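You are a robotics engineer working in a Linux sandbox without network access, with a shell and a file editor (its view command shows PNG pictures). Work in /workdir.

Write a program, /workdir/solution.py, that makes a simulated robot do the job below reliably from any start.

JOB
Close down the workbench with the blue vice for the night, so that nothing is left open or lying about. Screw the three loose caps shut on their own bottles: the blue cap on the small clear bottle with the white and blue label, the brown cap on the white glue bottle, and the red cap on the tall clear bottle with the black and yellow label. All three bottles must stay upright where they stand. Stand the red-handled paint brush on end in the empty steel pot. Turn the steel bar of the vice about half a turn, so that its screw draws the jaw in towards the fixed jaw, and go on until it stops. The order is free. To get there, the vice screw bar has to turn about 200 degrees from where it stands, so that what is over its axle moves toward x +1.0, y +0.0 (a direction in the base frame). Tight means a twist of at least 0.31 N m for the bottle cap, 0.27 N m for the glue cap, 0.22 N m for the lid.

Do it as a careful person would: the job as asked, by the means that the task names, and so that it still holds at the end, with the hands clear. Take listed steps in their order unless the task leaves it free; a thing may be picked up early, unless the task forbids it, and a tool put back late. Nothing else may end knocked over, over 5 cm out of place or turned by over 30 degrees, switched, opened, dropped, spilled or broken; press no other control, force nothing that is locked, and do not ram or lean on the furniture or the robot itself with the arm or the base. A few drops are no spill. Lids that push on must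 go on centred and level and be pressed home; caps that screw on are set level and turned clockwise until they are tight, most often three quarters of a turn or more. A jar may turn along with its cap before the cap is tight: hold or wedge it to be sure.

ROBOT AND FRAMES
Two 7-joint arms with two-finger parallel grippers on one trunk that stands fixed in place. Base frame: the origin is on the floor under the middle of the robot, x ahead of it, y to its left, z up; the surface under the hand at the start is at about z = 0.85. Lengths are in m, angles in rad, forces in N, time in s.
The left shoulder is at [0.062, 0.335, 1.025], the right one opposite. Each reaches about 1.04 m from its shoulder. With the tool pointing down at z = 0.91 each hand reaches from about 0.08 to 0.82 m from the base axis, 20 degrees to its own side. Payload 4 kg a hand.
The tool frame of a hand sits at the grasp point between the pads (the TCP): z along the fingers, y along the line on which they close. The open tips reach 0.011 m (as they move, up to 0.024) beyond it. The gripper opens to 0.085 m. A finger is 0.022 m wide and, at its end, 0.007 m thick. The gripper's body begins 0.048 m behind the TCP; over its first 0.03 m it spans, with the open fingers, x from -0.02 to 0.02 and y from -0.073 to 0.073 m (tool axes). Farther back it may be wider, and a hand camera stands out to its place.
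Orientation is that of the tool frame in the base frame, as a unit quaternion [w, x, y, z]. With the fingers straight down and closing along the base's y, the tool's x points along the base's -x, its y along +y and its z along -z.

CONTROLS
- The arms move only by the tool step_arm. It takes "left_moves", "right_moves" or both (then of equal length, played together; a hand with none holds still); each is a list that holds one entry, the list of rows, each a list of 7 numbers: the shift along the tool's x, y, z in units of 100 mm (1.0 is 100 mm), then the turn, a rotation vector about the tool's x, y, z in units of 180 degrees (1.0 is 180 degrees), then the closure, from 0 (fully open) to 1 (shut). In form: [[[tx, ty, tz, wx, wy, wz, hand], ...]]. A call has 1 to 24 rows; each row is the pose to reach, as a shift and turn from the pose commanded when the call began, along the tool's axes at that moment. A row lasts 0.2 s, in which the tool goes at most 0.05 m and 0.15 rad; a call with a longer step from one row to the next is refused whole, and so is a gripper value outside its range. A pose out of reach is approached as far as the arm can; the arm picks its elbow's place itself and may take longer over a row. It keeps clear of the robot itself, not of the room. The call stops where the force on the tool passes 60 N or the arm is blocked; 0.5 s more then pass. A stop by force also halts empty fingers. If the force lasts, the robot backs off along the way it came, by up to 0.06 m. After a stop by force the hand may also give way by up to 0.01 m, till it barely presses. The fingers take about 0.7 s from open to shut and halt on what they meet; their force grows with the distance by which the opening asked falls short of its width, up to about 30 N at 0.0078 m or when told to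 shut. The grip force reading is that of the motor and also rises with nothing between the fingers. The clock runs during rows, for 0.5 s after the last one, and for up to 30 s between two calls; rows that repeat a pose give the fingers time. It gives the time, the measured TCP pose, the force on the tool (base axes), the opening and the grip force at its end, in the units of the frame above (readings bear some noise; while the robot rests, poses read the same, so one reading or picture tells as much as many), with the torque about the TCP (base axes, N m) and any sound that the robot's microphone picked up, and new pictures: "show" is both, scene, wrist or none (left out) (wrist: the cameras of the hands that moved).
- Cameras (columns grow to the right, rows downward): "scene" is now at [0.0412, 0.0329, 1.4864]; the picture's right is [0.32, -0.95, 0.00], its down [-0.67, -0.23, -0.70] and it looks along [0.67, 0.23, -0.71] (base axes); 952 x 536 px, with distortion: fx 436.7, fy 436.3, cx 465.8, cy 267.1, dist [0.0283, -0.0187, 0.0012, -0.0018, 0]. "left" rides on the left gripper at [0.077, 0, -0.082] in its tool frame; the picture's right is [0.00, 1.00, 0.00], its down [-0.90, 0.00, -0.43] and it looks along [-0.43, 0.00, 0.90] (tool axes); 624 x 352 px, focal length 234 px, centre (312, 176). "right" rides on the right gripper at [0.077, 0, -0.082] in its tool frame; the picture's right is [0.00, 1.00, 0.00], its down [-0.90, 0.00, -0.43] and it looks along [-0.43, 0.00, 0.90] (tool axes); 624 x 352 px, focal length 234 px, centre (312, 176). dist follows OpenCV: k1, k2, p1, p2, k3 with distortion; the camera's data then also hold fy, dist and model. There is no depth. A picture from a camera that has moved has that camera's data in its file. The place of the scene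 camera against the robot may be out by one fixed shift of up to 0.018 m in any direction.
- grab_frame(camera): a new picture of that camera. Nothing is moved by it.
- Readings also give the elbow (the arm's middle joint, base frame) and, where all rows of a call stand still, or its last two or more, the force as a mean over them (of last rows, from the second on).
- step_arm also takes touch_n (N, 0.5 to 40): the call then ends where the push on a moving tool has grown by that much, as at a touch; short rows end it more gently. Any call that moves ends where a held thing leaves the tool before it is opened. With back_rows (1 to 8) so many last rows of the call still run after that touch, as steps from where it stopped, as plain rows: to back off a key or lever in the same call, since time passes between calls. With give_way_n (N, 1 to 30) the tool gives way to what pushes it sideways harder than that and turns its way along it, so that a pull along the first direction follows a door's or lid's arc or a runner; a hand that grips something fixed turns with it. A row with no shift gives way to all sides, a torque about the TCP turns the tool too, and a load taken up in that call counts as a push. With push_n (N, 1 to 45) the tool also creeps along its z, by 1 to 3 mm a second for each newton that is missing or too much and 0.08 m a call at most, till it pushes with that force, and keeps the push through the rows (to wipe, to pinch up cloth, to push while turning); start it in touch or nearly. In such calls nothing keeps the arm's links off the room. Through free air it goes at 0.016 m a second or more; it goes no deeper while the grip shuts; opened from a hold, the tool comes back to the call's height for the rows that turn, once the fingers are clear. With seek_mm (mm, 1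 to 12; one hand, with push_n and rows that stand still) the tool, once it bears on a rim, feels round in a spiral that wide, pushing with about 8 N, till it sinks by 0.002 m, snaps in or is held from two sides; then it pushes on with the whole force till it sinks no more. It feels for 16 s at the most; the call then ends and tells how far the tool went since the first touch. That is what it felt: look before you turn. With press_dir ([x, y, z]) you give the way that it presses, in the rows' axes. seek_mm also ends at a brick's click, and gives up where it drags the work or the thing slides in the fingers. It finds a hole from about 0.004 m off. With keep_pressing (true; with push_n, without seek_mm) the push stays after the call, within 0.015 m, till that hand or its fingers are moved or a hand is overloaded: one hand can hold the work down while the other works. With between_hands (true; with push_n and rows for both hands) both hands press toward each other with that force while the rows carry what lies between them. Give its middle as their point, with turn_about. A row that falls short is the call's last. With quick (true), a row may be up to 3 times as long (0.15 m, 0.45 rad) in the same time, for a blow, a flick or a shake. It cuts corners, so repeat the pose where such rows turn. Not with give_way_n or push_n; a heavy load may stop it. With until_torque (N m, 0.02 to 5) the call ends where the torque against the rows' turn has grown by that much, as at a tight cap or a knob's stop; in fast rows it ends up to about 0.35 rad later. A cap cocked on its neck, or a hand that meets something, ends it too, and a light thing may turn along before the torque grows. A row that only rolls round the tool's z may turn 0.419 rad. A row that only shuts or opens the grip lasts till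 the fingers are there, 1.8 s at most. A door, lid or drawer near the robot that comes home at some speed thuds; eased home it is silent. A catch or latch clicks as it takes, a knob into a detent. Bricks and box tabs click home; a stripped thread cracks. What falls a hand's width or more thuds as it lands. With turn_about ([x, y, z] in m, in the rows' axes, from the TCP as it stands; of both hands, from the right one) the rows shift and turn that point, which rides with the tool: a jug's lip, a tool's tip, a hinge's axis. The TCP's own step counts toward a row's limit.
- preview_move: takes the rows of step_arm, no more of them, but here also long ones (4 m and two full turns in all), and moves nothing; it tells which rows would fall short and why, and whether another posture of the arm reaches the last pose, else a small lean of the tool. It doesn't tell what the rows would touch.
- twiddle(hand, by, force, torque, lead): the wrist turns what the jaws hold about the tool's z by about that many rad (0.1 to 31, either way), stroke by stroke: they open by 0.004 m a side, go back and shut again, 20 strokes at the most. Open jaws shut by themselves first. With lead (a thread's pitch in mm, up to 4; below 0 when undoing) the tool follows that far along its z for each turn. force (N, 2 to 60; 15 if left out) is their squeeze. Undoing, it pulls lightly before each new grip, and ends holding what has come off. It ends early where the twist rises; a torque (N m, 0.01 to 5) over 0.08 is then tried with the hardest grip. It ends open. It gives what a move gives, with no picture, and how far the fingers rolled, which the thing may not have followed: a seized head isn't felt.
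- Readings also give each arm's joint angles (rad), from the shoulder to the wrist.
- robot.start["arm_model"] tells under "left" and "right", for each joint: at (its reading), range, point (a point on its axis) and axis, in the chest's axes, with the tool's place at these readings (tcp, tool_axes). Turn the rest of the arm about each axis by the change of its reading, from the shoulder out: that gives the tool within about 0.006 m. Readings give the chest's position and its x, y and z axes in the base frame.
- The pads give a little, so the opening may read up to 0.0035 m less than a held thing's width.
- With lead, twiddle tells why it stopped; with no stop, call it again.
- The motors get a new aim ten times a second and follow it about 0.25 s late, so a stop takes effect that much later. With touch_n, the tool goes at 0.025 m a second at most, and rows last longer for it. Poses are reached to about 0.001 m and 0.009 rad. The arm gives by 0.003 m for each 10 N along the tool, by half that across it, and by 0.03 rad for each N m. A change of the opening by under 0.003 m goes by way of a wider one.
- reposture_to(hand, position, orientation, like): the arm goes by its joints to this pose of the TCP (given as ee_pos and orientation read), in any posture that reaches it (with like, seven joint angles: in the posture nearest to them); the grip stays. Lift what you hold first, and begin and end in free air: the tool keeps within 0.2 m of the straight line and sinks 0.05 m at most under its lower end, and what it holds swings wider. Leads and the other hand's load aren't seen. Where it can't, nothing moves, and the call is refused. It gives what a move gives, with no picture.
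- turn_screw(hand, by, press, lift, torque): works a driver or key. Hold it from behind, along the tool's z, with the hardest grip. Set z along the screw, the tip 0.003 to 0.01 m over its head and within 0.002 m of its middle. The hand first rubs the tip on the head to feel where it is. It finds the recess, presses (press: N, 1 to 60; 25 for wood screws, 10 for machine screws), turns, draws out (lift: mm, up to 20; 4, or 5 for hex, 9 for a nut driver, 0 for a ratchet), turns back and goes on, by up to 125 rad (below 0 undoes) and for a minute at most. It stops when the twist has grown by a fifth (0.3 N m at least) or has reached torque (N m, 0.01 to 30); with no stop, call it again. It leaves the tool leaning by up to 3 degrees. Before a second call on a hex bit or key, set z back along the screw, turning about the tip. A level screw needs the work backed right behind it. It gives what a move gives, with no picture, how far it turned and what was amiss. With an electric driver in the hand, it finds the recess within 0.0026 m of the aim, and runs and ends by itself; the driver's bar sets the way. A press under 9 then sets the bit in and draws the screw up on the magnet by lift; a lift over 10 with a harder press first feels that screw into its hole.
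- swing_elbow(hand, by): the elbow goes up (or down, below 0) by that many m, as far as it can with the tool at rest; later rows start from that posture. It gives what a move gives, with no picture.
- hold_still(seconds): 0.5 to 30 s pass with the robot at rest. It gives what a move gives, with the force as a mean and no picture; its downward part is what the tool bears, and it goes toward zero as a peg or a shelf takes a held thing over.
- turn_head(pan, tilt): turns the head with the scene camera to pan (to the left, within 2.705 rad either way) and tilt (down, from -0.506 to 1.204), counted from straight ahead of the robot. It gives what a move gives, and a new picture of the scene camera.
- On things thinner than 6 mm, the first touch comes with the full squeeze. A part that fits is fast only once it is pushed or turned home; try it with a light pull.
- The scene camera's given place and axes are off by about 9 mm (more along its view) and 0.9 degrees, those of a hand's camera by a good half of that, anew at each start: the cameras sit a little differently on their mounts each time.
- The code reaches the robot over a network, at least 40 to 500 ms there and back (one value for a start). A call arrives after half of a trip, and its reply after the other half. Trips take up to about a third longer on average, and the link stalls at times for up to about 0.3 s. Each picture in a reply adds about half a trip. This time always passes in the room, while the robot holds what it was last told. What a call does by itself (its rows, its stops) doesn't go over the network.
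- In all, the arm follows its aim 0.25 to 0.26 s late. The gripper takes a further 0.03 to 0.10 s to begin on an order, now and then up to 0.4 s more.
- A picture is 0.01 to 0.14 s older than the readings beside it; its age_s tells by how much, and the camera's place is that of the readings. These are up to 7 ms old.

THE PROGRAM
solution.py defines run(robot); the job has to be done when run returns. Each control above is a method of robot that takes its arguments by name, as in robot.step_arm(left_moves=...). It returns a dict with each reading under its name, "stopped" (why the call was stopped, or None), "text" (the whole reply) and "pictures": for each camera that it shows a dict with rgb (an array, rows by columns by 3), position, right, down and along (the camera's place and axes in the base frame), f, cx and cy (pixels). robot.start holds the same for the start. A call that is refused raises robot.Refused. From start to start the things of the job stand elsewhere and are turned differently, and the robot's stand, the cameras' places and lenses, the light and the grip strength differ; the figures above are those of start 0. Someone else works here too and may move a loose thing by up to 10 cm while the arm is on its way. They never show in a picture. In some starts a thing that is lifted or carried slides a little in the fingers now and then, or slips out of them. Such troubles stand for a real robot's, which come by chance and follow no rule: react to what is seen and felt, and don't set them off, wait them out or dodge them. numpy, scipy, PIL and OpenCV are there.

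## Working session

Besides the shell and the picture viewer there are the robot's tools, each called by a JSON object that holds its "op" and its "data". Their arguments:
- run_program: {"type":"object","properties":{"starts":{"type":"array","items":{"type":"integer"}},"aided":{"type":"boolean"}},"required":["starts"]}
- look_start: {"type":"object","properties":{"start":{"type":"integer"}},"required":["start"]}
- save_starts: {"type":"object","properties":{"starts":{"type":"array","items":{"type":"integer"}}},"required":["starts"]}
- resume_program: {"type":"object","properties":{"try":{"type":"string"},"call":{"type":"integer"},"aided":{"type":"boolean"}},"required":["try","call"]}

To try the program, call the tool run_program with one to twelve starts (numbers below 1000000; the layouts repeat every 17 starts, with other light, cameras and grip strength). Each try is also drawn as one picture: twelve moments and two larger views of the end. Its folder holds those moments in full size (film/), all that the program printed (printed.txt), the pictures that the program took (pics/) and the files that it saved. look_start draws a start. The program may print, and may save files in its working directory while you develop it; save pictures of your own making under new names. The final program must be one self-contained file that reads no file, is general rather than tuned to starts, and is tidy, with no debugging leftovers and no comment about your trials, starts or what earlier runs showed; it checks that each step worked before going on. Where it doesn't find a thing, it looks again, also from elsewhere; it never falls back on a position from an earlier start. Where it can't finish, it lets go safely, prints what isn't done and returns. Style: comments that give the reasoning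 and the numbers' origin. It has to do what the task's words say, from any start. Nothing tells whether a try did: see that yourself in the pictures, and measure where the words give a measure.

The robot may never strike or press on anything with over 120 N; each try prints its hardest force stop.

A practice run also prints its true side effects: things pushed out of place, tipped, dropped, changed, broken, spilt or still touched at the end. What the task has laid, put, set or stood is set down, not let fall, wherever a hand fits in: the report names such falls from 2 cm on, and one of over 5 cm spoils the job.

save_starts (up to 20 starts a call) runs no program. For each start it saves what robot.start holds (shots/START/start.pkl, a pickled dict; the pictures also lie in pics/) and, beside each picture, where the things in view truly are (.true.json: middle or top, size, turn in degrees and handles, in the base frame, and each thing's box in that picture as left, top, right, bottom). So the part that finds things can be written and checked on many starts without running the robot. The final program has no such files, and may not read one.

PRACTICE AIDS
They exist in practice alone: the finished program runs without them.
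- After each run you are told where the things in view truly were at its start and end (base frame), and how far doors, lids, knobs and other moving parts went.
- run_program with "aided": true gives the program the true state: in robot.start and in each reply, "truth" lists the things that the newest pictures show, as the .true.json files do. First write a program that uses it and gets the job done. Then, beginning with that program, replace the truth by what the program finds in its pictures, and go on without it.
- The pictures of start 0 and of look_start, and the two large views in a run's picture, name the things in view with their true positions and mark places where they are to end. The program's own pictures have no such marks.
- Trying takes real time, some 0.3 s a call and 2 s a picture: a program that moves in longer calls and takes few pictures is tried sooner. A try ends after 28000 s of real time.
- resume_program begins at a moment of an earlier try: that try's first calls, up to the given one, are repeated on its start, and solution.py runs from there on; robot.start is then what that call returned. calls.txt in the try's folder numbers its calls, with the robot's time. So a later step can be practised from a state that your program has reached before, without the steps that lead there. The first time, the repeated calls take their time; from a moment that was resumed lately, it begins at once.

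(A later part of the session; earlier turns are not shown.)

```bash
cd /workdir/dev; cat kin.py room.py
```

```text
import numpy as np
from scipy.spatial.transform import Rotation

X, Y, Z = np.eye(3)


def turn(vector):
    """Rotation matrix (or a stack of them) of a rotation vector."""
    vector = np.asarray(vector, float)
    flat = Rotation.from_rotvec(vector.reshape(-1, 3)).as_matrix()
    return flat.reshape(vector.shape[:-1] + (3, 3))


def rotvec(matrix):
    flat = Rotation.from_matrix(matrix.reshape(-1, 3, 3)).as_rotvec()
    return flat.reshape(matrix.shape[:-2] + (3,))


def about(axis, angle):
    return turn(np.multiply.outer(angle, axis))


def unit(v):
    return v / np.maximum(np.linalg.norm(v, axis=-1, keepdims=True), 1e-12)


def wrap(angle):
    return (angle + np.pi) % (2 * np.pi) - np.pi


def attitude(yaw, lean=0.0, roll=0.0):
    """Tool axes: lean 0 points down, lean pi/2 points level along yaw.

    With roll 0 the fingers close along a level line and the camera is on top.
    """
    return about(Z, yaw) @ about(Y, -np.asarray(lean, float)) @ np.diag([1.0, -1, -1]) @ about(Z, roll)


class Chain:
    """Kinematics of one arm, on stacks of joint vectors."""

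    def __init__(self, model, chest, chest_axes):
        axes = np.array(chest_axes, float).T
        self.at = np.array(model["at"])
        self.limit = np.array(model["range"])
        self.point = np.array(model["point"]) @ axes.T + chest
        self.axis = unit(np.array(model["axis"]) @ axes.T)
        self.tcp = axes @ model["tcp"] + chest
        self.tool = Rotation.from_matrix(axes @ np.array(model["tool_axes"]).T).as_matrix()
        self.skew = np.array([np.cross(np.eye(3), a) for a in self.axis])
        # With all joints at zero the arm stands straight up and its axes are z, y, z, y, z, y, z.
        _, tool, points, along = self.forward(np.zeros(7))
        self.sign = np.sign(along[:, 1] + along[:, 2])
        self.upright = tool
        self.shoulder = np.append(points[0, :2], points[1, 2])
        self.upper, self.fore = np.diff(points[[1, 3, 5], 2])
        self.hand = self.forward(np.zeros(7))[0][2] - points[5, 2]

    def forward(self, q):
        """TCP, tool axes, a point on each joint and each joint's axis."""
        d = (np.asarray(q) - self.at)[..., None, None]
        rot = np.broadcast_to(np.eye(3), d.shape[:-3] + (3, 3))
        shift = np.zeros(d.shape[:-3] + (3,))
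        points, axes = [], []
        for i, k in enumerate(self.skew):
            points.append(rot @ self.point[i] + shift)
            axes.append(rot @ self.axis[i])
            angle = d[..., i, :, :]
            rot = rot @ (np.eye(3) + np.sin(angle) * k + (1 - np.cos(angle)) * (k @ k))
            shift = points[-1] - rot @ self.point[i]
        return rot @ self.tcp + shift, rot @ self.tool, np.stack(points, -2), np.stack(axes, -2)

    def settle(self, q, p, rot, rounds=5):
        """Newton steps from q to the pose; also tells which poses were met."""
        q = np.array(q, float)
        for k in range(rounds + 1):
            tcp, tool, points, axes = self.forward(q)
            spin = 0.5 * np.cross(tool, rot, axis=-2).sum(-1)
            error = np.concatenate([p - tcp, 0.3 * spin], -1)
            if k == rounds:
                break
            jac = np.concatenate([np.cross(axes, tcp[..., None, :] - points), 0.3 * axes], -1)
            gram = np.swapaxes(jac, -1, -2) @ jac + 2e-5 * np.eye(6)
            step = (jac @ np.linalg.solve(gram, error[..., None]))[..., 0]
            step /= np.maximum(1, np.abs(step).max(-1, keepdims=True) / 0.3)
            q = np.clip(q + step, self.limit[:, 0] + 0.02, self.limit[:, 1] - 0.02)
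        facing = (tool * rot).sum((-1, -2)) > 2
        return q, (np.linalg.norm(error, axis=-1) < 7e-4) & facing

    def inverse(self, p, rot, swivel, flip=False):
        """Joints for a pose, with the elbow swung by swivel from the top.

        The arm is nearly a shoulder ball, an elbow and a wrist ball, which has a closed
        form; Newton steps then make up for the small offsets of the real joints.
        """
        swivel = np.asarray(swivel, float)
        reach = p - self.hand * rot[..., 2] - self.shoulder
        a, b = self.upper, self.fore
        length = np.clip(np.linalg.norm(reach, axis=-1), 0.2, a + b - 5e-4)[..., None]
        line = unit(reach)
        up = unit(Z - line * line[..., 2:])
        side = up * np.cos(swivel)[..., None] + np.cross(line, up) * np.sin(swivel)[..., None]
        along = (a * a - b * b + length ** 2) / (2 * length)
        elbow = line * along + side * np.sqrt(np.maximum(a * a - along ** 2, 0))
        q1 = np.arctan2(elbow[..., 1], elbow[..., 0])
        q2 = np.arccos(np.clip(elbow[..., 2] / a, -1, 1))
        # An elbow behind the shoulder is reached by leaning back, not by turning round.
        back = np.abs(wrap(q1 - np.arctan2(line[..., 1], line[..., 0]))) > np.pi / 2
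        q1, q2 = wrap(q1 + np.pi * back), np.where(back, -q2, q2)
        frame = about(Z, q1) @ about(Y, q2)
        fore = np.einsum("...ji,...j->...i", frame, unit(line * length - elbow))
        q3, q4 = np.arctan2(fore[..., 1], fore[..., 0]), np.arccos(np.clip(fore[..., 2], -1, 1))
        frame = frame @ about(Z, q3) @ about(Y, q4)
        wrist = np.swapaxes(frame, -1, -2) @ rot @ self.upright.T
        q5 = np.arctan2(wrist[..., 1, 2], wrist[..., 0, 2])
        q6 = np.arccos(np.clip(wrist[..., 2, 2], -1, 1))
        q7 = np.arctan2(wrist[..., 2, 1], -wrist[..., 2, 0])
        q5, q6, q7 = wrap(q5 + np.pi * flip), np.where(flip, -q6, q6), wrap(q7 + np.pi * flip)
        q = np.stack([q1, q2, q3, q4, q5, q6, q7], -1) * self.sign
        return self.settle(np.clip(q, self.limit[:, 0], self.limit[:, 1]), p, rot)
from collections import namedtuple
from copy import copy
from kin import *

# ------------------------------------------------------------------ what the things measure

BENCH_Z = 0.85
FULL_OPEN = 0.085

# Heights count from the bench. ring: height and radius of the coloured ring under the thread.
# holds: heights at which the body is straight. tight: the twist that the job asks for.
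Bottle = namedtuple("Bottle", "cap radius shoulder top ring holds tight")
BOTTLES = {
    "tall bottle": Bottle("red cap", 0.038, 0.165, 0.243, (0.218, 0.016), (0.07, 0.10, 0.125, 0.142), 0.22),
    "small bottle": Bottle("blue cap", 0.029, 0.112, 0.148, (0.130, 0.0145), (0.045, 0.06, 0.078), 0.31),
    "glue bottle": Bottle("brown cap", 0.026, 0.098, 0.128, (0.110, 0.014), (0.04, 0.052, 0.066), 0.27),
}
# sink: how far the cap drops over the neck before its thread catches.
Cap = namedtuple("Cap", "radius height sink")
CAPS = {
    "red cap": Cap(0.0175, 0.022, 0.015),
    "blue cap": Cap(0.015, 0.016, 0.010),
    "brown cap": Cap(0.015, 0.016, 0.010),
}
UPRIGHT, ON_SIDE, UPSIDE_DOWN = about(Y, [0, np.pi / 2, np.pi])  # a cap's axes; z points to its closed end
POT_RADIUS, POT_HEIGHT = 0.030, 0.080
BRUSH_HALF = 0.077
TALLEST = 0.26  # the tall bottle with its cap, and a little more

# Everything round, as stacked cylinders (radius, top). A neck counts with its cap on.
OUTLINES = {"pot": [(POT_RADIUS, POT_HEIGHT)], "tin": [(0.055, 0.119)], "spray can": [(0.033, 0.202)]}
OUTLINES.update({name: [(cap.radius, cap.height)] for name, cap in CAPS.items()})
OUTLINES.update({name: [(b.radius, b.shoulder), (0.5 * b.radius + 0.011, 0.5 * (b.shoulder + b.ring[0])),
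                        (CAPS[b.cap].radius, b.top + 0.007)] for name, b in BOTTLES.items()})

# The vice is bolted to the bench, so it carries the frame of the fixed furniture: the origin lies
# on the bench's level under the middle of the bar, u runs along the bench, v along the screw
# towards the wall. Boxes are (u from, u to, v from, v to, z from, z to).
AXLE_Z, BAR_HALF = 0.046, 0.082
BENCH = (-0.13, 1.5, 0.071, 0.69, -0.85, 0.0)
VICE = [(-0.086, 0.086, 0.070, 0.199, 0.0, 0.016),  # foot
        (-0.078, 0.078, 0.160, 0.186, 0.0, 0.024),  # bolts
        (-0.039, 0.039, 0.072, 0.192, 0.0, 0.078),  # body
        (-0.039, 0.039, 0.072, 0.135, 0.0, 0.112),
        (-0.072, 0.072, 0.048, 0.104, 0.098, 0.126),  # jaws
        (-0.038, 0.038, 0.016, 0.072, 0.026, 0.085),  # slide
        (-0.038, 0.038, 0.030, 0.072, 0.085, 0.120)]
BAR = (-BAR_HALF, BAR_HALF, -0.016, 0.016, 0.0, 0.085)
SURROUNDINGS = [(-2.0, 2.0, 0.69, 2.0, -1.0, 2.0),  # wall
                (0.165, 2.0, 0.665, 2.0, 0.265, 0.70),  # tool board
                (0.29, 2.0, 0.61, 2.0, 0.42, 0.48),  # its hooks
                (0.1, 2.0, -2.0, -0.40, -1.0, 0.15)]  # the neighbouring bench
MAST = [(-0.04, 0.0, 0.05, 1.40), (0.0, 0.0, 2.0, 0.76)]  # the head's post, the robot's deck
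HEAD = np.array([-0.01, 0.0, 1.48, 0.12])


def tip_reach(width):
    """How far the finger tips stand beyond the TCP: they swing on links 57.5 mm long."""
    return np.sqrt(0.0575 ** 2 - (0.037 - (FULL_OPEN - width) / 2) ** 2) - 0.033


FINGER_BALLS = 16


def hand_balls(width, load=()):
    """The hand as balls (x, y, z, radius) in tool axes: fingers, then the rest, then the load."""
    half, tip = width / 2, tip_reach(width)
    knuckle, crank = tip - 0.047, -0.087 + 0.28 * (FULL_OPEN - width)
    finger = [(x, half + 0.004, tip - back, 0.006) for x in (-0.0055, 0.0055) for back in (0.0055, 0.017, 0.029)]
    finger += [(x, half + 0.009, knuckle, 0.012) for x in (-0.009, 0.009)]
    links = [(x, 0.5 * half + 0.011, 0.5 * knuckle - 0.039, 0.011) for x in (-0.01, 0.01)]
    links += [(0, half + 0.02, knuckle - 0.003, 0.014), (0, 0.06, crank, 0.016),
              (0, 0.5 * half + 0.04, 0.5 * (knuckle + crank), 0.015)]
    body = [(0, 0, -0.083, 0.026)] + [(0, 0, -z, 0.041) for z in (0.112, 0.15, 0.19, 0.23, 0.27)]
    body += [(0.081, y, -0.098, 0.025) for y in (-0.009, 0.009)] + [(0.05, 0, -0.115, 0.015)]
    body += [(0.066, y, -0.148, 0.026) for y in (-0.028, 0, 0.028)] + [(-0.035, y, -0.1, 0.026) for y in (-0.01, 0.01)]
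    mirror = np.array([1, -1, 1, 1])
    return np.vstack([finger, finger * mirror, links, links * mirror, body, np.reshape(load, (-1, 4))])


HAND_BALLS = len(hand_balls(0.0))


def carry(balls, p, rot):
    """Balls given in tool axes, at a pose or a stack of poses."""
    centres = p[..., None, :] + balls[:, :3] @ np.swapaxes(rot, -1, -2)
    return np.concatenate([centres, np.broadcast_to(balls[:, 3:], centres.shape[:-1] + (1,))], -1)


def arm_balls(chain, q, hand):
    """The hand's balls, then 7 for wrist and forearm, 9 for elbow and upper arm, 4 for the foot."""
    p, rot, points, axes = chain.forward(q)
    shoulder, elbow, wrist = points[..., 1, :], points[..., 3, :], points[..., 5, :]
    parts = [(wrist + s * axes[..., 5, :], 0.045) for s in (-0.024, 0.024)]
    parts += [(wrist + t * (elbow - wrist), r) for t, r in
              ((0.17, 0.048), (0.34, 0.046), (0.5, 0.05), (0.66, 0.052), (0.83, 0.055))]
    parts += [(elbow + s * axes[..., 3, :], 0.053) for s in (-0.028, 0.028)]
    parts += [(elbow + t * (shoulder - elbow), 0.055) for t in np.linspace(0.12, 0.88, 7)]
    parts += [(shoulder - drop * Z, 0.065) for drop in (0.0, 0.08, 0.16, 0.24)]
    links = np.stack([np.concatenate([c, np.full(c.shape[:-1] + (1,), r)], -1) for c, r in parts], -2)
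    return np.concatenate([carry(hand, p, rot), links], -2).astype(np.float32)


def between(balls, others):
    """Least gap between each set of balls in a stack and one other set."""
    a, b = balls[..., :3], others[:, :3]
    square = (a * a).sum(-1)[..., None] + (b * b).sum(-1) - 2 * a @ b.T
    return ((np.sqrt(np.maximum(square, 0)) - others[:, 3]).min(-1) - balls[..., 3]).min(-1)


def to_box(u, v, z, box):
    parts = [np.maximum(low - c, c - high) for c, low, high in zip((u, v, z), box[::2], box[1::2])]
    inside = np.minimum(np.maximum(np.maximum(parts[0], parts[1]), parts[2]), 0)
    return np.sqrt(sum(np.maximum(part, 0) ** 2 for part in parts)) + inside


def to_cylinder(x, y, z, cx, cy, radius, top):
    out, up = np.sqrt((x - cx) ** 2 + (y - cy) ** 2) - radius, z - top
    return np.sqrt(np.maximum(out, 0) ** 2 + np.maximum(up, 0) ** 2) + np.minimum(np.maximum(out, up), 0)


class Room:
    """Where the things were last seen, and how near a set of balls comes to them."""

    def __init__(self):
        self.at = {}  # name -> (x, y) of round things, (x, y, yaw) of the vice and the lying brush
        self.lie = dict.fromkeys(CAPS, UPRIGHT)
        self.turned = {}  # bottle with its cap on -> how far that has been turned since it was seated
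        self.brush_in_pot = False
        self.unknown = True  # anything may stand anywhere on the bench

    def changed(self, name, place, lie=UPRIGHT):
        """The same room with one thing somewhere else."""
        room = copy(self)
        room.at, room.lie = {**self.at, name: np.asarray(place)}, {**self.lie, name: lie}
        return room

    def cap_frame(self, name):
        """The middle of a loose cap's rim, and its axes."""
        cap, axes = CAPS[name], self.lie[name]
        height = cap.height / 2 if abs(axes[2, 2]) > 0.5 else cap.radius
        return np.append(self.at[name], BENCH_Z + height) - cap.height / 2 * axes[:, 2], axes

    def frame(self, name):
        x, y, yaw = self.at[name]
        return np.array([x, y, BENCH_Z]), about(Z, yaw)

    def local(self, points, name="vice"):
        origin, axes = self.frame(name)
        return np.moveaxis(((points - origin) @ axes).astype(np.float32), -1, 0)

    def over_bench(self, points, inset=0.0):
        u, v, _ = self.local(points)
        return (u > BENCH[0] + inset) & (v > BENCH[2] + inset) & (v < BENCH[3] - inset)

    def distances(self, centres):
        """Yields each thing's name and its distance from every centre."""
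        x, y, z = np.moveaxis(centres.astype(np.float32), -1, 0)
        for cylinder in MAST:
            yield "robot", to_cylinder(x, y, z, *cylinder)
        yield "robot", np.linalg.norm(centres - HEAD[:3].astype(np.float32), axis=-1) - HEAD[3]
        for name, place in self.at.items():
            outline = OUTLINES.get(name, [])
            if name == "pot" and self.brush_in_pot:
                outline = outline + [(0.06, 2 * BRUSH_HALF + 0.005)]  # it may lean any way
            for radius, top in outline:
                yield name, to_cylinder(x, y, z, float(place[0]), float(place[1]), radius, BENCH_Z + top)
        if "brush" in self.at:
            uvz = self.local(centres, "brush")
            yield "brush", to_box(*uvz, (0.0, BRUSH_HALF, -0.018, 0.018, 0, 0.012))
            yield "brush", to_box(*uvz, (-BRUSH_HALF, 0.0, -0.01, 0.01, 0, 0.011))
        if "vice" not in self.at:
            yield "clutter", z - (BENCH_Z + TALLEST)
            return
        uvz = self.local(centres)
        if self.unknown:
            yield "clutter", to_box(*uvz, (*BENCH[:5], TALLEST))
        yield "bench", to_box(*uvz, BENCH)
        yield "bar", to_box(*uvz, BAR)
        for box in VICE + SURROUNDINGS:
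            yield "fixed", to_box(*uvz, box)
        # Past the farthest thing of the job the bench holds small things, a cup of liquid among them.
        last = max(self.local(np.append(place[:2], 0))[0] for place in self.at.values())
        yield "clutter", to_box(*uvz, (max(float(last) + 0.06, 0.6), 2.0, BENCH[2], BENCH[3], 0.0, 0.075))

    def gap(self, balls, touch=(), loaded=0, ignore=()):
        """Least clearance of each set of balls; fingers and load may meet what touch names."""
        radius = balls[..., 3]
        least = np.full(radius.shape, np.inf, np.float32)
        # The rest of the hand comes close to what the fingers hold, but its place there is well known.
        allowance = np.full(radius.shape[-1], 0.006, np.float32)
        allowance[:FINGER_BALLS] = allowance[HAND_BALLS:HAND_BALLS + loaded] = 1.0
        for name, distance in self.distances(balls[..., :3]):
            if name not in ignore:
                np.minimum(least, distance + allowance if name in touch else distance, out=least)
        return (least - radius).min(-1)

    def arm_gap(self, chain, q, hand, touch=(), other=None, ignore=()):
        balls = arm_balls(chain, q, hand)
        gap = self.gap(balls[..., :-4, :], touch, len(hand) - HAND_BALLS, ignore)
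        own = np.linalg.norm(balls[..., :len(hand), None, :3] - balls[..., None, -11::2, :3], axis=-1)
        gap = np.minimum(gap, (own - balls[..., :len(hand), None, 3]).min((-1, -2)) - 0.075)
        # The controller keeps its own distance between the arms, so they get a centimetre more.
        return gap if other is None else np.minimum(gap, between(balls, other) - 0.01)
```

```bash
cd /workdir/dev; cat plan.py
```

```text
from itertools import product
from types import SimpleNamespace as Plan
from scipy.sparse.csgraph import dijkstra
from room import *

# ------------------------------------------------------------------ planning

LEAST_GAP = 0.004  # of the ball model, which is itself a few mm fatter than the robot
STROKE_STEP = np.radians(10)
CAP_PLAY = 0.018  # the fingers open this much wider than a cap
CAP_LEANS = np.radians([0, 15, 28, 38, 47, 56, 65])  # any flatter and the hand lies on the bench at a pick
PAD_INSET = 0.009  # a cap's axis crosses the pads this far behind their tips


class Options:
    """Candidates, as named arrays with one row each."""

    def __init__(self, **columns):
        self.__dict__.update(columns)

    def __len__(self):
        return len(next(iter(vars(self).values())))

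    def __getitem__(self, rows):
        return Options(**{name: column[rows] for name, column in vars(self).items()})

    def times(self, **choices):
        """Every candidate combined with every choice."""
        out = self
        for name, values in choices.items():
            count = len(out) if vars(out) else 1
            out = out[np.repeat(np.arange(count), len(values))]
            setattr(out, name, np.tile(values, count))
        return out


def bearings(chain, xy, step=STROKE_STEP):
    """Headings all round, starting with the one from the shoulder, which reaches farthest."""
    offset = xy[:2] - chain.shoulder[:2]
    return np.arctan2(offset[1], offset[0]) + np.arange(0, 2 * np.pi - 1e-6, step)


def postures(chain, room, options, hand, touch=(), other=None):
    """Gives candidate poses (p, rot) the joints (q) that reach them and their clearance (gap)."""
    reach = np.linalg.norm(options.p - chain.hand * options.rot[:, :, 2] - chain.shoulder, axis=-1)
    options = options[(reach < chain.upper + chain.fore + 0.002) & (reach > 0.24)]
    options = options[room.gap(carry(hand, options.p, options.rot), touch, len(hand) - HAND_BALLS) > LEAST_GAP]
    options = options.times(swivel=(0.0, -0.45, 0.45, -0.9, 0.9), flip=(False, True))
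    options.q, met = chain.inverse(options.p, options.rot, options.swivel, options.flip)
    options = options[met & roomy(chain, options.q)]
    options.gap = room.arm_gap(chain, options.q, hand, touch, other)
    return options[options.gap > LEAST_GAP]


def roomy(chain, q):
    """Off the joints' ends, so that small corrections stay possible; the elbow may straighten."""
    margin = np.minimum(q - chain.limit[:, 0], chain.limit[:, 1] - q)
    return (margin > (0.15, 0.1, 0.15, 0.05, 0.15, 0.08, 0.15)).all(-1)


def follow(chain, q, p, rot):
    """Where a short straight move from q ends: step_arm also takes the least joint motion."""
    end, met = chain.settle(q, p, rot, rounds=4)
    return end, met & roomy(chain, end) & (np.abs(end - q).max(-1) < 0.6)


def extend(chain, room, options, poses, hand, touch=(), other=None, ignore=()):
    """Follows each candidate through more poses, drops those that fail, and sets their last joints."""
    options.end, met = options.q, np.ones(len(options), bool)
    for p, rot in poses:
        options.end, ok = follow(chain, options.end, p, rot)
        options.gap = np.minimum(options.gap, room.arm_gap(chain, options.end, hand, touch, other, ignore))
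        met &= ok
    return options[met & (options.gap > LEAST_GAP)]


def travel(a, b):
    """Seconds for a joint move: 1.1 s and 3 s for each rad of the joint that turns most."""
    return 1.1 + 3.0 * np.abs(a - b).max(-1)


def safety(gap):
    """What a clearance is worth: things are known to about 2 mm, so the first centimetre counts most."""
    return 3.0 * (1 - np.exp(-np.maximum(gap, 0) / 0.009))


def dislike(options, arm):
    """What speaks against postures: a low elbow, a long way there, and being like one that led to trouble."""
    q = vars(options).get("end", options.q)
    near = sum(np.exp(-np.sum((q - shunned) ** 2, -1) / 0.2) for shunned in arm.shunned)
    return 0.25 * np.abs(options.swivel) + 0.04 * travel(q, arm.q) + near


def merit(options, arm):
    return safety(options.gap) - dislike(options, arm)


def cap_pose(cap, rim, rot, lean, up=Z):
    """TCP position for gripping a cap, given the middle of its rim.

    lean counts from the cap's own axis: over 90 degrees the fingers come from its open end. The pads'
    foremost corner stays 2 mm short of the end that they point to.
    """
    height = 0.002 + 0.011 * np.sin(lean) + PAD_INSET * np.abs(np.cos(lean))
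    point = rim + np.multiply.outer(np.where(lean < np.pi / 2, height, cap.height - height), up)
    return point - rot[..., 2] * (tip_reach(2 * cap.radius) - PAD_INSET)


def backed(p, rot, share=1.0):
    """Towards the pose from which the hand's camera sees, past the finger tips, what they will reach."""
    return p + share * (0.025 * Z - 0.06 * rot[..., 2]), rot


def pick_options(arm, room, name, leans, other=None):
    """Grips on a loose cap; the fingers close along a level line, which leaves no choice if it lies on its side."""
    cap, (rim, axes) = CAPS[name], room.cap_frame(name)
    yaws = bearings(arm.chain, rim, 1.5 * STROKE_STEP) if abs(axes[2, 2]) > 0.5 else [0.0]
    options = Options().times(yaw=yaws, lean=leans, roll=(0.0, np.pi))
    options = options[(options.lean > 0) | (options.roll == 0)]
    options.rot = axes @ attitude(options.yaw, options.lean, options.roll)
    options.p = cap_pose(cap, rim, options.rot, options.lean, axes[:, 2])
    hand, touch = hand_balls(2 * cap.radius + CAP_PLAY), (name, "bench")
    options = postures(arm.chain, room, options, hand, touch, other)
    way = [backed(options.p, options.rot, share) for share in (0.33, 0.67, 1.0)]
    return extend(arm.chain, room, options, way, hand, touch, other)


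def plan_lay(arm, room, name, grip, onward=None):
    """A free spot and a pose for laying down a cap that is held with grip (lean, roll).

    A cap that is held from its open end can only be laid on its side, and must be fit for another quarter
    turn there. An upright one must be fit for the grip that the plan onward wants, if there is one.
    """
    def grips(arm, room, lean, roll):
        options = pick_options(arm, room, name, [lean], arm.other.parked)
        return options[(options.roll == roll) & (options.gap > 0.01)]

    lies = [UPRIGHT] if grip[0] < np.pi / 2 else about(Z, np.arange(12) * np.pi / 6) @ ON_SIDE
    for spot, lie in product(free_spots(room, name)[:25], lies):
        after = room.changed(name, spot, lie)
        lays = grips(arm, after, *grip)
        if not len(lays) or lie is not UPRIGHT and not plan_move([arm, arm.other], after, name):
            continue
        if not onward or len(grips(onward.turner, after, onward.turn.lean, onward.turn.roll)):
            return Plan(place=spot, lie=lie, pose=lays[merit(lays, arm).argmax()])
    return None


def plan_move(arms, room, name, onward=None):
    """The easiest grip on a cap with which it can be laid down elsewhere, a quarter turn nearer to upright if it is not.

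    The hand does that turn by picking with about 45 degrees of lean, and laying with as much the other way.
    """
    best = max(np.arccos(room.lie[name][2, 2]) - np.pi / 4, 0.0)
    found, failed = [], set()
    for arm in arms:
        picks = pick_options(arm, room, name, np.pi - CAP_LEANS[2:] if best > np.pi / 2 else CAP_LEANS, arm.other.parked)
        found += [(worth, arm, picks[k]) for k, worth in enumerate(merit(picks, arm) - np.abs(picks.lean - best))]
    for _, arm, pick in sorted(found, key=lambda entry: -entry[0]):
        if (arm, pick.lean, pick.roll) not in failed and plan_lay(arm, room, name, (pick.lean, pick.roll), onward):
            return Plan(arm=arm, pick=pick)
        failed.add((arm, pick.lean, pick.roll))
    return None


def hold_pose(bottle, xy, rot, height, inset):
    point = np.append(xy[:2], BENCH_Z) + np.multiply.outer(height, Z)
    return point - rot[..., 2] * np.asarray(tip_reach(2 * bottle.radius) - inset)[..., None]


def hold_options(arm, room, name):
    """Grips round a bottle's body; the shallow one, with the pads' ends, is for the edge of reach."""
    bottle, xy = BOTTLES[name], room.at[name]
    options = Options().times(yaw=bearings(arm.chain, xy), lean=np.radians([55, 65, 76, 87]), roll=(0.0, np.pi),
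                              height=bottle.holds, inset=(0.016, 0.007))
    options.rot = attitude(options.yaw, options.lean, options.roll)
    options.p = hold_pose(bottle, xy, options.rot, options.height, options.inset)
    hand = hand_balls(FULL_OPEN)
    options = postures(arm.chain, room, options, hand, (name,))
    options.flaws = 0.6 * (options.inset < 0.01) + 0.3 * np.abs(wrap(options.yaw - bearings(arm.chain, xy)[0]))
    options = options[np.argsort(options.flaws - merit(options, arm))[:1500]]
    back = (0.01, 0.035, 0.06, bottle.radius + 0.05)
    way = [(options.p - d * options.rot[:, :, 2], options.rot) for d in back]
    options = extend(arm.chain, room, options, way, hand, (name,))
    options.merit = merit(options, arm) - options.flaws
    return options[np.argsort(-options.merit)]


def turn_options(arm, room, name, leans):
    """Grips on a bottle's cap, each with its joints (path) and clearance (gaps) along a clockwise stroke."""
    bottle, xy = BOTTLES[name], room.at[name]
    cap = CAPS[bottle.cap]
    rim = np.append(xy, BENCH_Z + bottle.top - cap.sink)
    options = Options().times(yaw=bearings(arm.chain, xy), lean=leans, roll=(0.0, np.pi))
    options = options[(options.lean > 0) | (options.roll == 0)]
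    options.rot = attitude(options.yaw, options.lean, options.roll)
    options.p = cap_pose(cap, rim, options.rot, options.lean)
    hand = hand_balls(2 * cap.radius + CAP_PLAY)
    options = postures(arm.chain, room, options, hand, (name,))
    over = options.p + (cap.sink + 0.005) * Z
    way = [(over, options.rot)] + [backed(over, options.rot, share) for share in (0.5, 1.0)]
    options = extend(arm.chain, room, options, way, hand, (name,))
    path, gaps = [options.q], [options.gap]
    for k in range(1, 11):
        rot = attitude(options.yaw - k * STROKE_STEP, options.lean, options.roll)
        q, ok = follow(arm.chain, path[-1], cap_pose(cap, rim, rot, options.lean), rot)
        ok &= (q[:, 3] > 0.25) & (np.abs(q - path[-1]).max(-1) < 0.45)  # not near a singular posture
        gaps.append(np.minimum(gaps[-1], np.where(ok, room.arm_gap(arm.chain, q, hand, (name,)), -1)))
        path.append(q)
    options.path, options.gaps = np.stack(path, 1), np.stack(gaps, 1)
    return options


# Worth of a stroke of 0, 10, ... 100 degrees: a cap needs about 270 in all.
STROKE_WORTH = np.array([-4.0, -2.0, -0.9, -0.2, 0.3, 0.65, 0.9, 1.05, 1.15, 1.22, 1.27])


def plan_bottle(arms, room, name, fetch=False, turner=None, grip=None):
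    """The best pair of grips on a bottle: one hand holds its body, the other works its cap.

    With fetch the cap must also be picked off the bench at the same lean. grip is the (lean, roll)
    of a cap that the turner holds already.
    """
    bottle, found = BOTTLES[name], []
    hand, open_hand = hand_balls(2 * CAPS[bottle.cap].radius + CAP_PLAY), hand_balls(FULL_OPEN)
    for turner in [turner] if turner else arms:
        holder = arms[arms[0] is turner]
        turns = turn_options(turner, room, name, grip[:1] if grip else CAP_LEANS)
        turns = turns[turns.roll == grip[1]] if grip else turns
        turns.worth = -0.5 * turns.lean - dislike(turns, turner)
        if fetch and len(turns):
            picks = pick_options(turner, room, bottle.cap, np.unique(turns.lean))
            alike = (turns.lean[:, None] == picks.lean) & (turns.roll[:, None] == picks.roll)
            ease = safety(picks.gap) - 0.04 * travel(turns.q[:, None], picks.q)
            turns.worth += np.where(alike, ease, -np.inf).max(1, initial=-np.inf)
            turns = turns[np.isfinite(turns.worth)]
        if not len(turns):
            continue
        turns = turns[np.argsort(-(safety(turns.gaps) + STROKE_WORTH).max(1) - turns.worth)[:160]]
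        balls = arm_balls(turner.chain, np.concatenate([turns.end[:, None], turns.path], 1), hand)
        holds = hold_options(holder, room, name)
        # One posture for each pose is enough, or the list would be the same few poses over again.
        poses = np.column_stack([holds.yaw, holds.lean, holds.roll, holds.height])
        holds = holds[np.sort(np.unique(poses, axis=0, return_index=True)[1])]
        rank = np.arange(len(holds))
        for k in rank[(rank < 15) | (rank % (len(holds) // 45 + 1) == 0)]:
            hold = holds[k]
            apart = between(balls, arm_balls(holder.chain, hold.q, open_hand))
            apart[:, 0] = np.minimum(apart[:, 0], between(balls[:, 0], arm_balls(holder.chain, hold.end, open_hand)))
            gaps = np.minimum(turns.gaps, np.minimum.accumulate(apart, 1)[:, 1:] - 0.008)
            score = np.where(gaps > LEAST_GAP, safety(gaps) + STROKE_WORTH + turns.worth[:, None], -np.inf)[:, 1:]
            row, steps = np.unravel_index(score.argmax(), score.shape)
            if np.isfinite(score[row, steps]):
                found.append(Plan(score=score[row, steps] + hold.merit, holder=holder, hold=hold, turner=turner,
                                  turn=turns[row], stroke=(steps + 1) * STROKE_STEP, gap=gaps[row, steps + 1]))
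    for plan in sorted(found, key=lambda plan: -plan.score)[:6]:
        waiting = arm_balls(plan.turner.chain, plan.turn.end, hand)
        if Way(plan.holder.chain, room, plan.holder.q, plan.hold.end, open_hand, waiting).find() is not None:
            return plan
    return None


def bar_track(angle):
    """Where (u, z from the axle) the shut finger tips are while they push a bar end at that angle.

    The tips are 14 mm thick and the bar 9 mm. On its way up the end is pushed by its ball, 20 mm above
    the tips; over the top the tips follow 60 mm from the axle; below level they go straight down,
    which keeps the knuckles off the hub.
    """
    cos, sin = np.cos(angle), np.sin(angle)
    if angle > np.pi / 2:
        return np.array([0.08 * cos - 0.012, 0.08 * sin - 0.02])
    if angle > 0:
        return np.array([0.06 * cos - 0.007 - 0.0045 * sin, 0.06 * sin + 0.0045 * cos])
    return np.array([0.053, (0.046 * sin + 0.0045) / cos])


BAR_SWEEP = np.radians([145, -48])  # one push takes an end from the first angle to the second


def bar_pose(room, rot, angle, rise=0.0):
    origin, axes = room.frame("vice")
    u, z = bar_track(angle)
    return origin + axes @ (u, 0.0, AXLE_Z + z + rise) - tip_reach(0.0) * rot[..., 2], rot


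def plan_vice(arms, room):
    """Hands that can push the bar round from above, leaning away from the jaws, the camera in front; best first."""
    found, hand = [], hand_balls(0.0)
    for arm in arms:
        options = Options().times(lean=np.radians([15, 22, 30]), skew=(0.0, -0.25, 0.25))
        options.rot = attitude(room.at["vice"][2] + np.pi / 2 + options.skew, options.lean, np.pi)
        options.p = bar_pose(room, options.rot, BAR_SWEEP[0], 0.09)[0]
        options = postures(arm.chain, room, options, hand)
        way = [bar_pose(room, options.rot, angle) for angle in np.linspace(*BAR_SWEEP, 12)]
        options = extend(arm.chain, room, options, way, hand, ignore=("bar",))
        worth = merit(options, arm) - np.abs(options.skew) - np.abs(options.lean - 0.38)
        found += [(worth[k], arm, options[k]) for k in range(len(options))]
    return [entry[1:] for entry in sorted(found, key=lambda entry: -entry[0])]


# Where the brush can be gripped, along it from its middle, and how wide it is there: the thick part
# of the handle, its waist, and the ferrule.
BRUSH_GRIPS = np.array([(-0.052, 0.0215), (-0.028, 0.018), (0.025, 0.036)])


def brush_load(tip, along):
    """Balls for a held brush, from its bristles' end and its direction."""
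    sizes = ((0.012, 0.019), (0.034, 0.019), (0.056, 0.019), (0.08, 0.011), (0.1, 0.01), (0.12, 0.011), (0.145, 0.011))
    return np.array([(*tip - back * along, radius) for back, radius in sizes])


def brush_opening(grip, skew):
    """Pads 22 mm wide need more room when they stand askew; 22 mm more are play."""
    return BRUSH_GRIPS[grip, 1] / np.cos(skew) + 0.022 * np.abs(np.tan(skew)) + 0.022


def brush_pose(place, grip, skew, lean, roll):
    """The tool on a brush that lies at place (x, y, yaw), the pads' lowest corner 2 mm over the bench."""
    rot = attitude(place[2] + skew, lean, roll)
    along = about(Z, place[2] + skew)[..., 0]
    tips = np.append(place[:2], BENCH_Z) + np.multiply.outer(BRUSH_GRIPS[grip, 0], about(Z, place[2])[:, 0])
    tips = tips + 0.009 * np.sin(lean)[..., None] * along + (0.002 + 0.011 * np.abs(np.sin(lean)))[..., None] * Z
    return tips - rot[..., 2] * tip_reach(BRUSH_GRIPS[grip, 1])[..., None], rot


def brush_in_hand(grip, lean, roll):
    """The bristles' end and the brush's direction in tool axes, as a grip ought to leave them."""
    p, rot = brush_pose(np.zeros(3), grip, 0.0, lean, roll)
    return (np.array([BRUSH_HALF, 0, BENCH_Z + 0.006]) - p) @ rot, X @ rot


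def pot_options(arm, room, tip, along, other=None):
    """Poses in which a brush held like that stands bristles down on the pot's floor; best first."""
    xy = room.at["pot"]
    options = Options().times(yaw=bearings(arm.chain, xy, 1.5 * STROKE_STEP))
    level = unit(Z - along * along[2])  # the part of the tool's z that ends up level
    options.rot = about(Z, options.yaw) @ np.array([level, np.cross(-along, level), -along])
    options.p = np.append(xy, BENCH_Z + 0.003) - options.rot @ tip
    hand = hand_balls(0.05)
    options = postures(arm.chain, room, options, hand, other=other)
    way = [(options.p - back * options.rot[:, :, 2], options.rot) for back in (0.035, 0.07)]
    options = extend(arm.chain, room, options, way, hand, other=other)
    way = [(options.p + rise * Z, options.rot) for rise in (0.03, 0.06, 0.09, POT_HEIGHT + 0.035)]
    options = extend(arm.chain, room, options, way, hand, other=other)
    return options[np.argsort(-merit(options, arm))]


def brush_options(arm, room, grip, skew, leans):
    place, touch = room.at["brush"], ("brush", "bench")
    hand = hand_balls(brush_opening(grip, skew))
    options = Options().times(grip=[grip], skew=[skew], lean=leans, roll=(0.0, np.pi))
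    options.p, options.rot = brush_pose(place, options.grip, options.skew, options.lean, options.roll)
    options = postures(arm.chain, room, options, hand, touch)
    way = [backed(options.p, options.rot, share) for share in (0.4, 0.8, 1.2)]
    return extend(arm.chain, room, options, way, hand, touch)


def plan_brush(arms, room):
    """The best grip on the lying brush, and whether the hand can take it to the pot like that.

    Where the brush lies across the edge of reach, the pads come askew and turn it as they shut.
    """
    best, onward = None, {}
    origin, axes = room.frame("brush")
    for arm, grip, skew in product(arms, range(len(BRUSH_GRIPS)), (0.0, -0.3, 0.3, -0.55, 0.55)):
        pivot = origin + axes @ (BRUSH_GRIPS[grip, 0], 0, 0.008)
        swept = np.array([brush_load(pivot + (BRUSH_HALF - BRUSH_GRIPS[grip, 0]) * along, along)
                          for along in about(Z, np.linspace(0.4, 1, 4) * skew) @ axes[:, 0]])
        if skew and room.gap(swept, ignore=("brush", "bench")).min() < 0:
            continue
        picks = brush_options(arm, room, grip, skew, np.radians([-45, -30, -15, 0, 12, 24, 36, 48]))
        for k, worth in enumerate(merit(picks, arm)):
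            pick = picks[k]
            key = (arm, grip, pick.lean, pick.roll)
            if key not in onward:
                onward[key] = pot_options(arm, room, *brush_in_hand(*key[1:]))
            stands = onward[key]
            # Upright pads hold more of the thin handle; with roll pi the camera ends on top and sees the pot.
            worth += 0.5 * (pick.roll > 0) - 0.6 * abs(pick.lean - 0.25) - 2.5 * abs(skew) - 0.3 * grip
            worth += (safety(stands.gap) - 0.08 * travel(pick.end, stands.end)).max(initial=-3.0)
            if best is None or worth > best.worth:
                best = Plan(worth=worth, arm=arm, pick=pick, direct=len(stands) > 0)
    return best


def free_spots(room, name):
    """Places for laying a thing aside, the emptiest first: behind the dog holes, and short of the scraps of plywood."""
    origin, axes = room.frame("vice")
    u, v = np.meshgrid(np.arange(-0.06, 0.345, 0.04), np.arange(0.165, 0.56, 0.04))
    points = origin + np.column_stack([u.ravel(), v.ravel(), np.full(u.size, 0.01)]) @ axes.T
    gaps = room.gap(np.column_stack([points, np.zeros(len(points))])[:, None], ignore=(name, "bench"))
    worth = np.minimum(gaps, 0.11) - 0.1 * np.linalg.norm(points[:, :2] - (0.45, 0.12), axis=1)
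    return [points[k, :2] for k in np.argsort(-worth) if gaps[k] > 0.045]


CAMERA_SEAT = np.array([0.077, 0.0, -0.082])
GAZE = unit(np.array([-0.23, 0.0, 0.97]))  # in tool axes: up in the picture, where the fingers are not


def view_options(arm, room, target, distance, name):
    """Poses from which the hand's camera has a free view of a point, or of the named thing there."""
    options = Options().times(yaw=bearings(arm.chain, target, 2 * STROKE_STEP), lean=np.radians([25, 45, 65]),
                              distance=distance * np.array([1.0, 0.85, 1.2]))
    options.rot = attitude(options.yaw, options.lean)
    eye = target - options.distance[:, None] * (options.rot @ GAZE)
    options.p = eye - options.rot @ CAMERA_SEAT
    line = target + np.linspace(0.1, 0.8, 12)[:, None] * (eye - target)[:, None]
    line = np.concatenate([line, np.full((len(eye), 12, 1), 0.02)], -1)
    free = np.minimum(room.gap(line, ignore=(name, "bench", "clutter")), between(line, arm.other.balls)) > 0
    options = postures(arm.chain, room, options[free], arm.hand, other=arm.other.balls)
    return options[options.gap > 0.02]


class Way:
    """Finds straight joint moves between two postures that touch nothing (two trees, grown to meet)."""

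    def __init__(self, chain, room, start, goal, hand, other, seed=0):
        self.chain, self.room, self.hand, self.other = chain, room, hand, other
        self.ends = np.array([start, goal])
        self.end_gap = room.arm_gap(chain, self.ends, hand, other=other)
        self.rng = np.random.default_rng(seed)

    def free_share(self, a, b, want, over_bench):
        """How much of each leg from a to b is clear."""
        counts = (np.abs(b - a).max(-1) / max(want, 0.015)).astype(int) + 1
        leg = np.repeat(np.arange(len(a)), counts)
        share = (np.arange(len(leg)) + 1 - (np.cumsum(counts) - counts)[leg]) / counts[leg]
        q = a[leg] + share[:, None] * (b - a)[leg]
        # Near its ends a way cannot be clearer than they are.
        away = np.abs(q[:, None] - self.ends).max(-1)
        need = np.minimum(want, (self.end_gap - 0.003 + 0.04 * away).min(-1))
        ok = self.room.arm_gap(self.chain, q, self.hand, other=self.other) > need
        if over_bench:
            ok &= self.room.over_bench(self.chain.forward(q)[0], 0.03) | (away.min(-1) < 0.3)
        free = np.ones(len(a))
        np.minimum.at(free, leg[~ok], (share - 1 / counts[leg])[~ok])
        return free

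    def grow(self, rounds, *demands):
        trees, parents = [[end] for end in self.ends], [[-1], [-1]]
        low, high = self.chain.limit.T + [[0.1], [-0.1]]
        for count in range(rounds):
            side = count % 2
            nodes, others = np.array(trees[side]), np.array(trees[1 - side])
            apart = np.linalg.norm(nodes[:, None] - others, axis=-1) * self.rng.uniform(1, 2, (len(nodes), len(others)))
            near, far = np.unravel_index(np.argsort(apart, axis=None)[:3], apart.shape)
            # Most ways out of a tight place lead up, or back along the hand; the rest is chance.
            roots = self.rng.integers(0, len(nodes), 14)
            p, rot = self.chain.forward(nodes[roots[:6]])[:2]
            p = p + self.rng.uniform(0, 0.2, (6, 1)) * Z - self.rng.uniform(0, 0.08, (6, 1)) * rot[:, :, 2]
            lifted = self.chain.settle(nodes[roots[:6]], p, rot, rounds=3)[0]
            loose = nodes[roots[6:]] + self.rng.normal(0, 0.3, (8, 7)) + 0.15 * (self.ends[1 - side] - nodes[roots[6:]])
            roots = np.concatenate([near, roots])
            aims = np.vstack([others[far], np.clip(np.vstack([lifted, loose]), low, high)])
            free = self.free_share(nodes[roots], aims, *demands)
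            for k, root in enumerate(roots):
                if k < len(near) and free[k] == 1:
                    halves = []
                    for tree, node in sorted([(side, root), (1 - side, far[k])]):
                        halves.append([])
                        while node >= 0:
                            halves[-1].append(trees[tree][node])
                            node = parents[tree][node]
                    return np.array(halves[0][::-1] + halves[1])
                step = (aims[k] - nodes[root]) * (1 if free[k] == 1 else 0.8 * free[k])
                if np.abs(step).max() > 0.05:
                    trees[side].append(nodes[root] + step)
                    parents[side].append(root)
        return None

    def shorten(self, points, *demands):
        points = np.insert(points, range(1, len(points)), 0.5 * (points[1:] + points[:-1]), 0)
        cost = np.triu(travel(points[:, None], points) + 0.3 * np.linalg.norm(points[:, None] - points, axis=-1))
        passed = np.eye(len(points), k=1, dtype=bool)
        while True:
            before = dijkstra(cost, indices=0, return_predecessors=True)[1]
            way = [len(points) - 1]
            while way[0]:
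                way.insert(0, before[way[0]])
            a, b = np.array(way[:-1]), np.array(way[1:])
            a, b = a[~passed[a, b]], b[~passed[a, b]]
            if not len(a):
                return points[way[1:]]
            passed[a, b] = self.free_share(points[a], points[b], *demands) == 1
            cost[a, b] *= passed[a, b]

    def find(self):
        """The postures to pass, or None. A load stays over the bench if it can, lest it fall to the floor."""
        demands = [(0.03, True), (0.018, True)] * (len(self.hand) > HAND_BALLS)
        for demand in demands + [(0.03, False), (0.018, False), (0.008, False)]:
            points = self.grow(40, *demand)
            if points is not None:
                return self.shorten(points, *demand)
        return None
```

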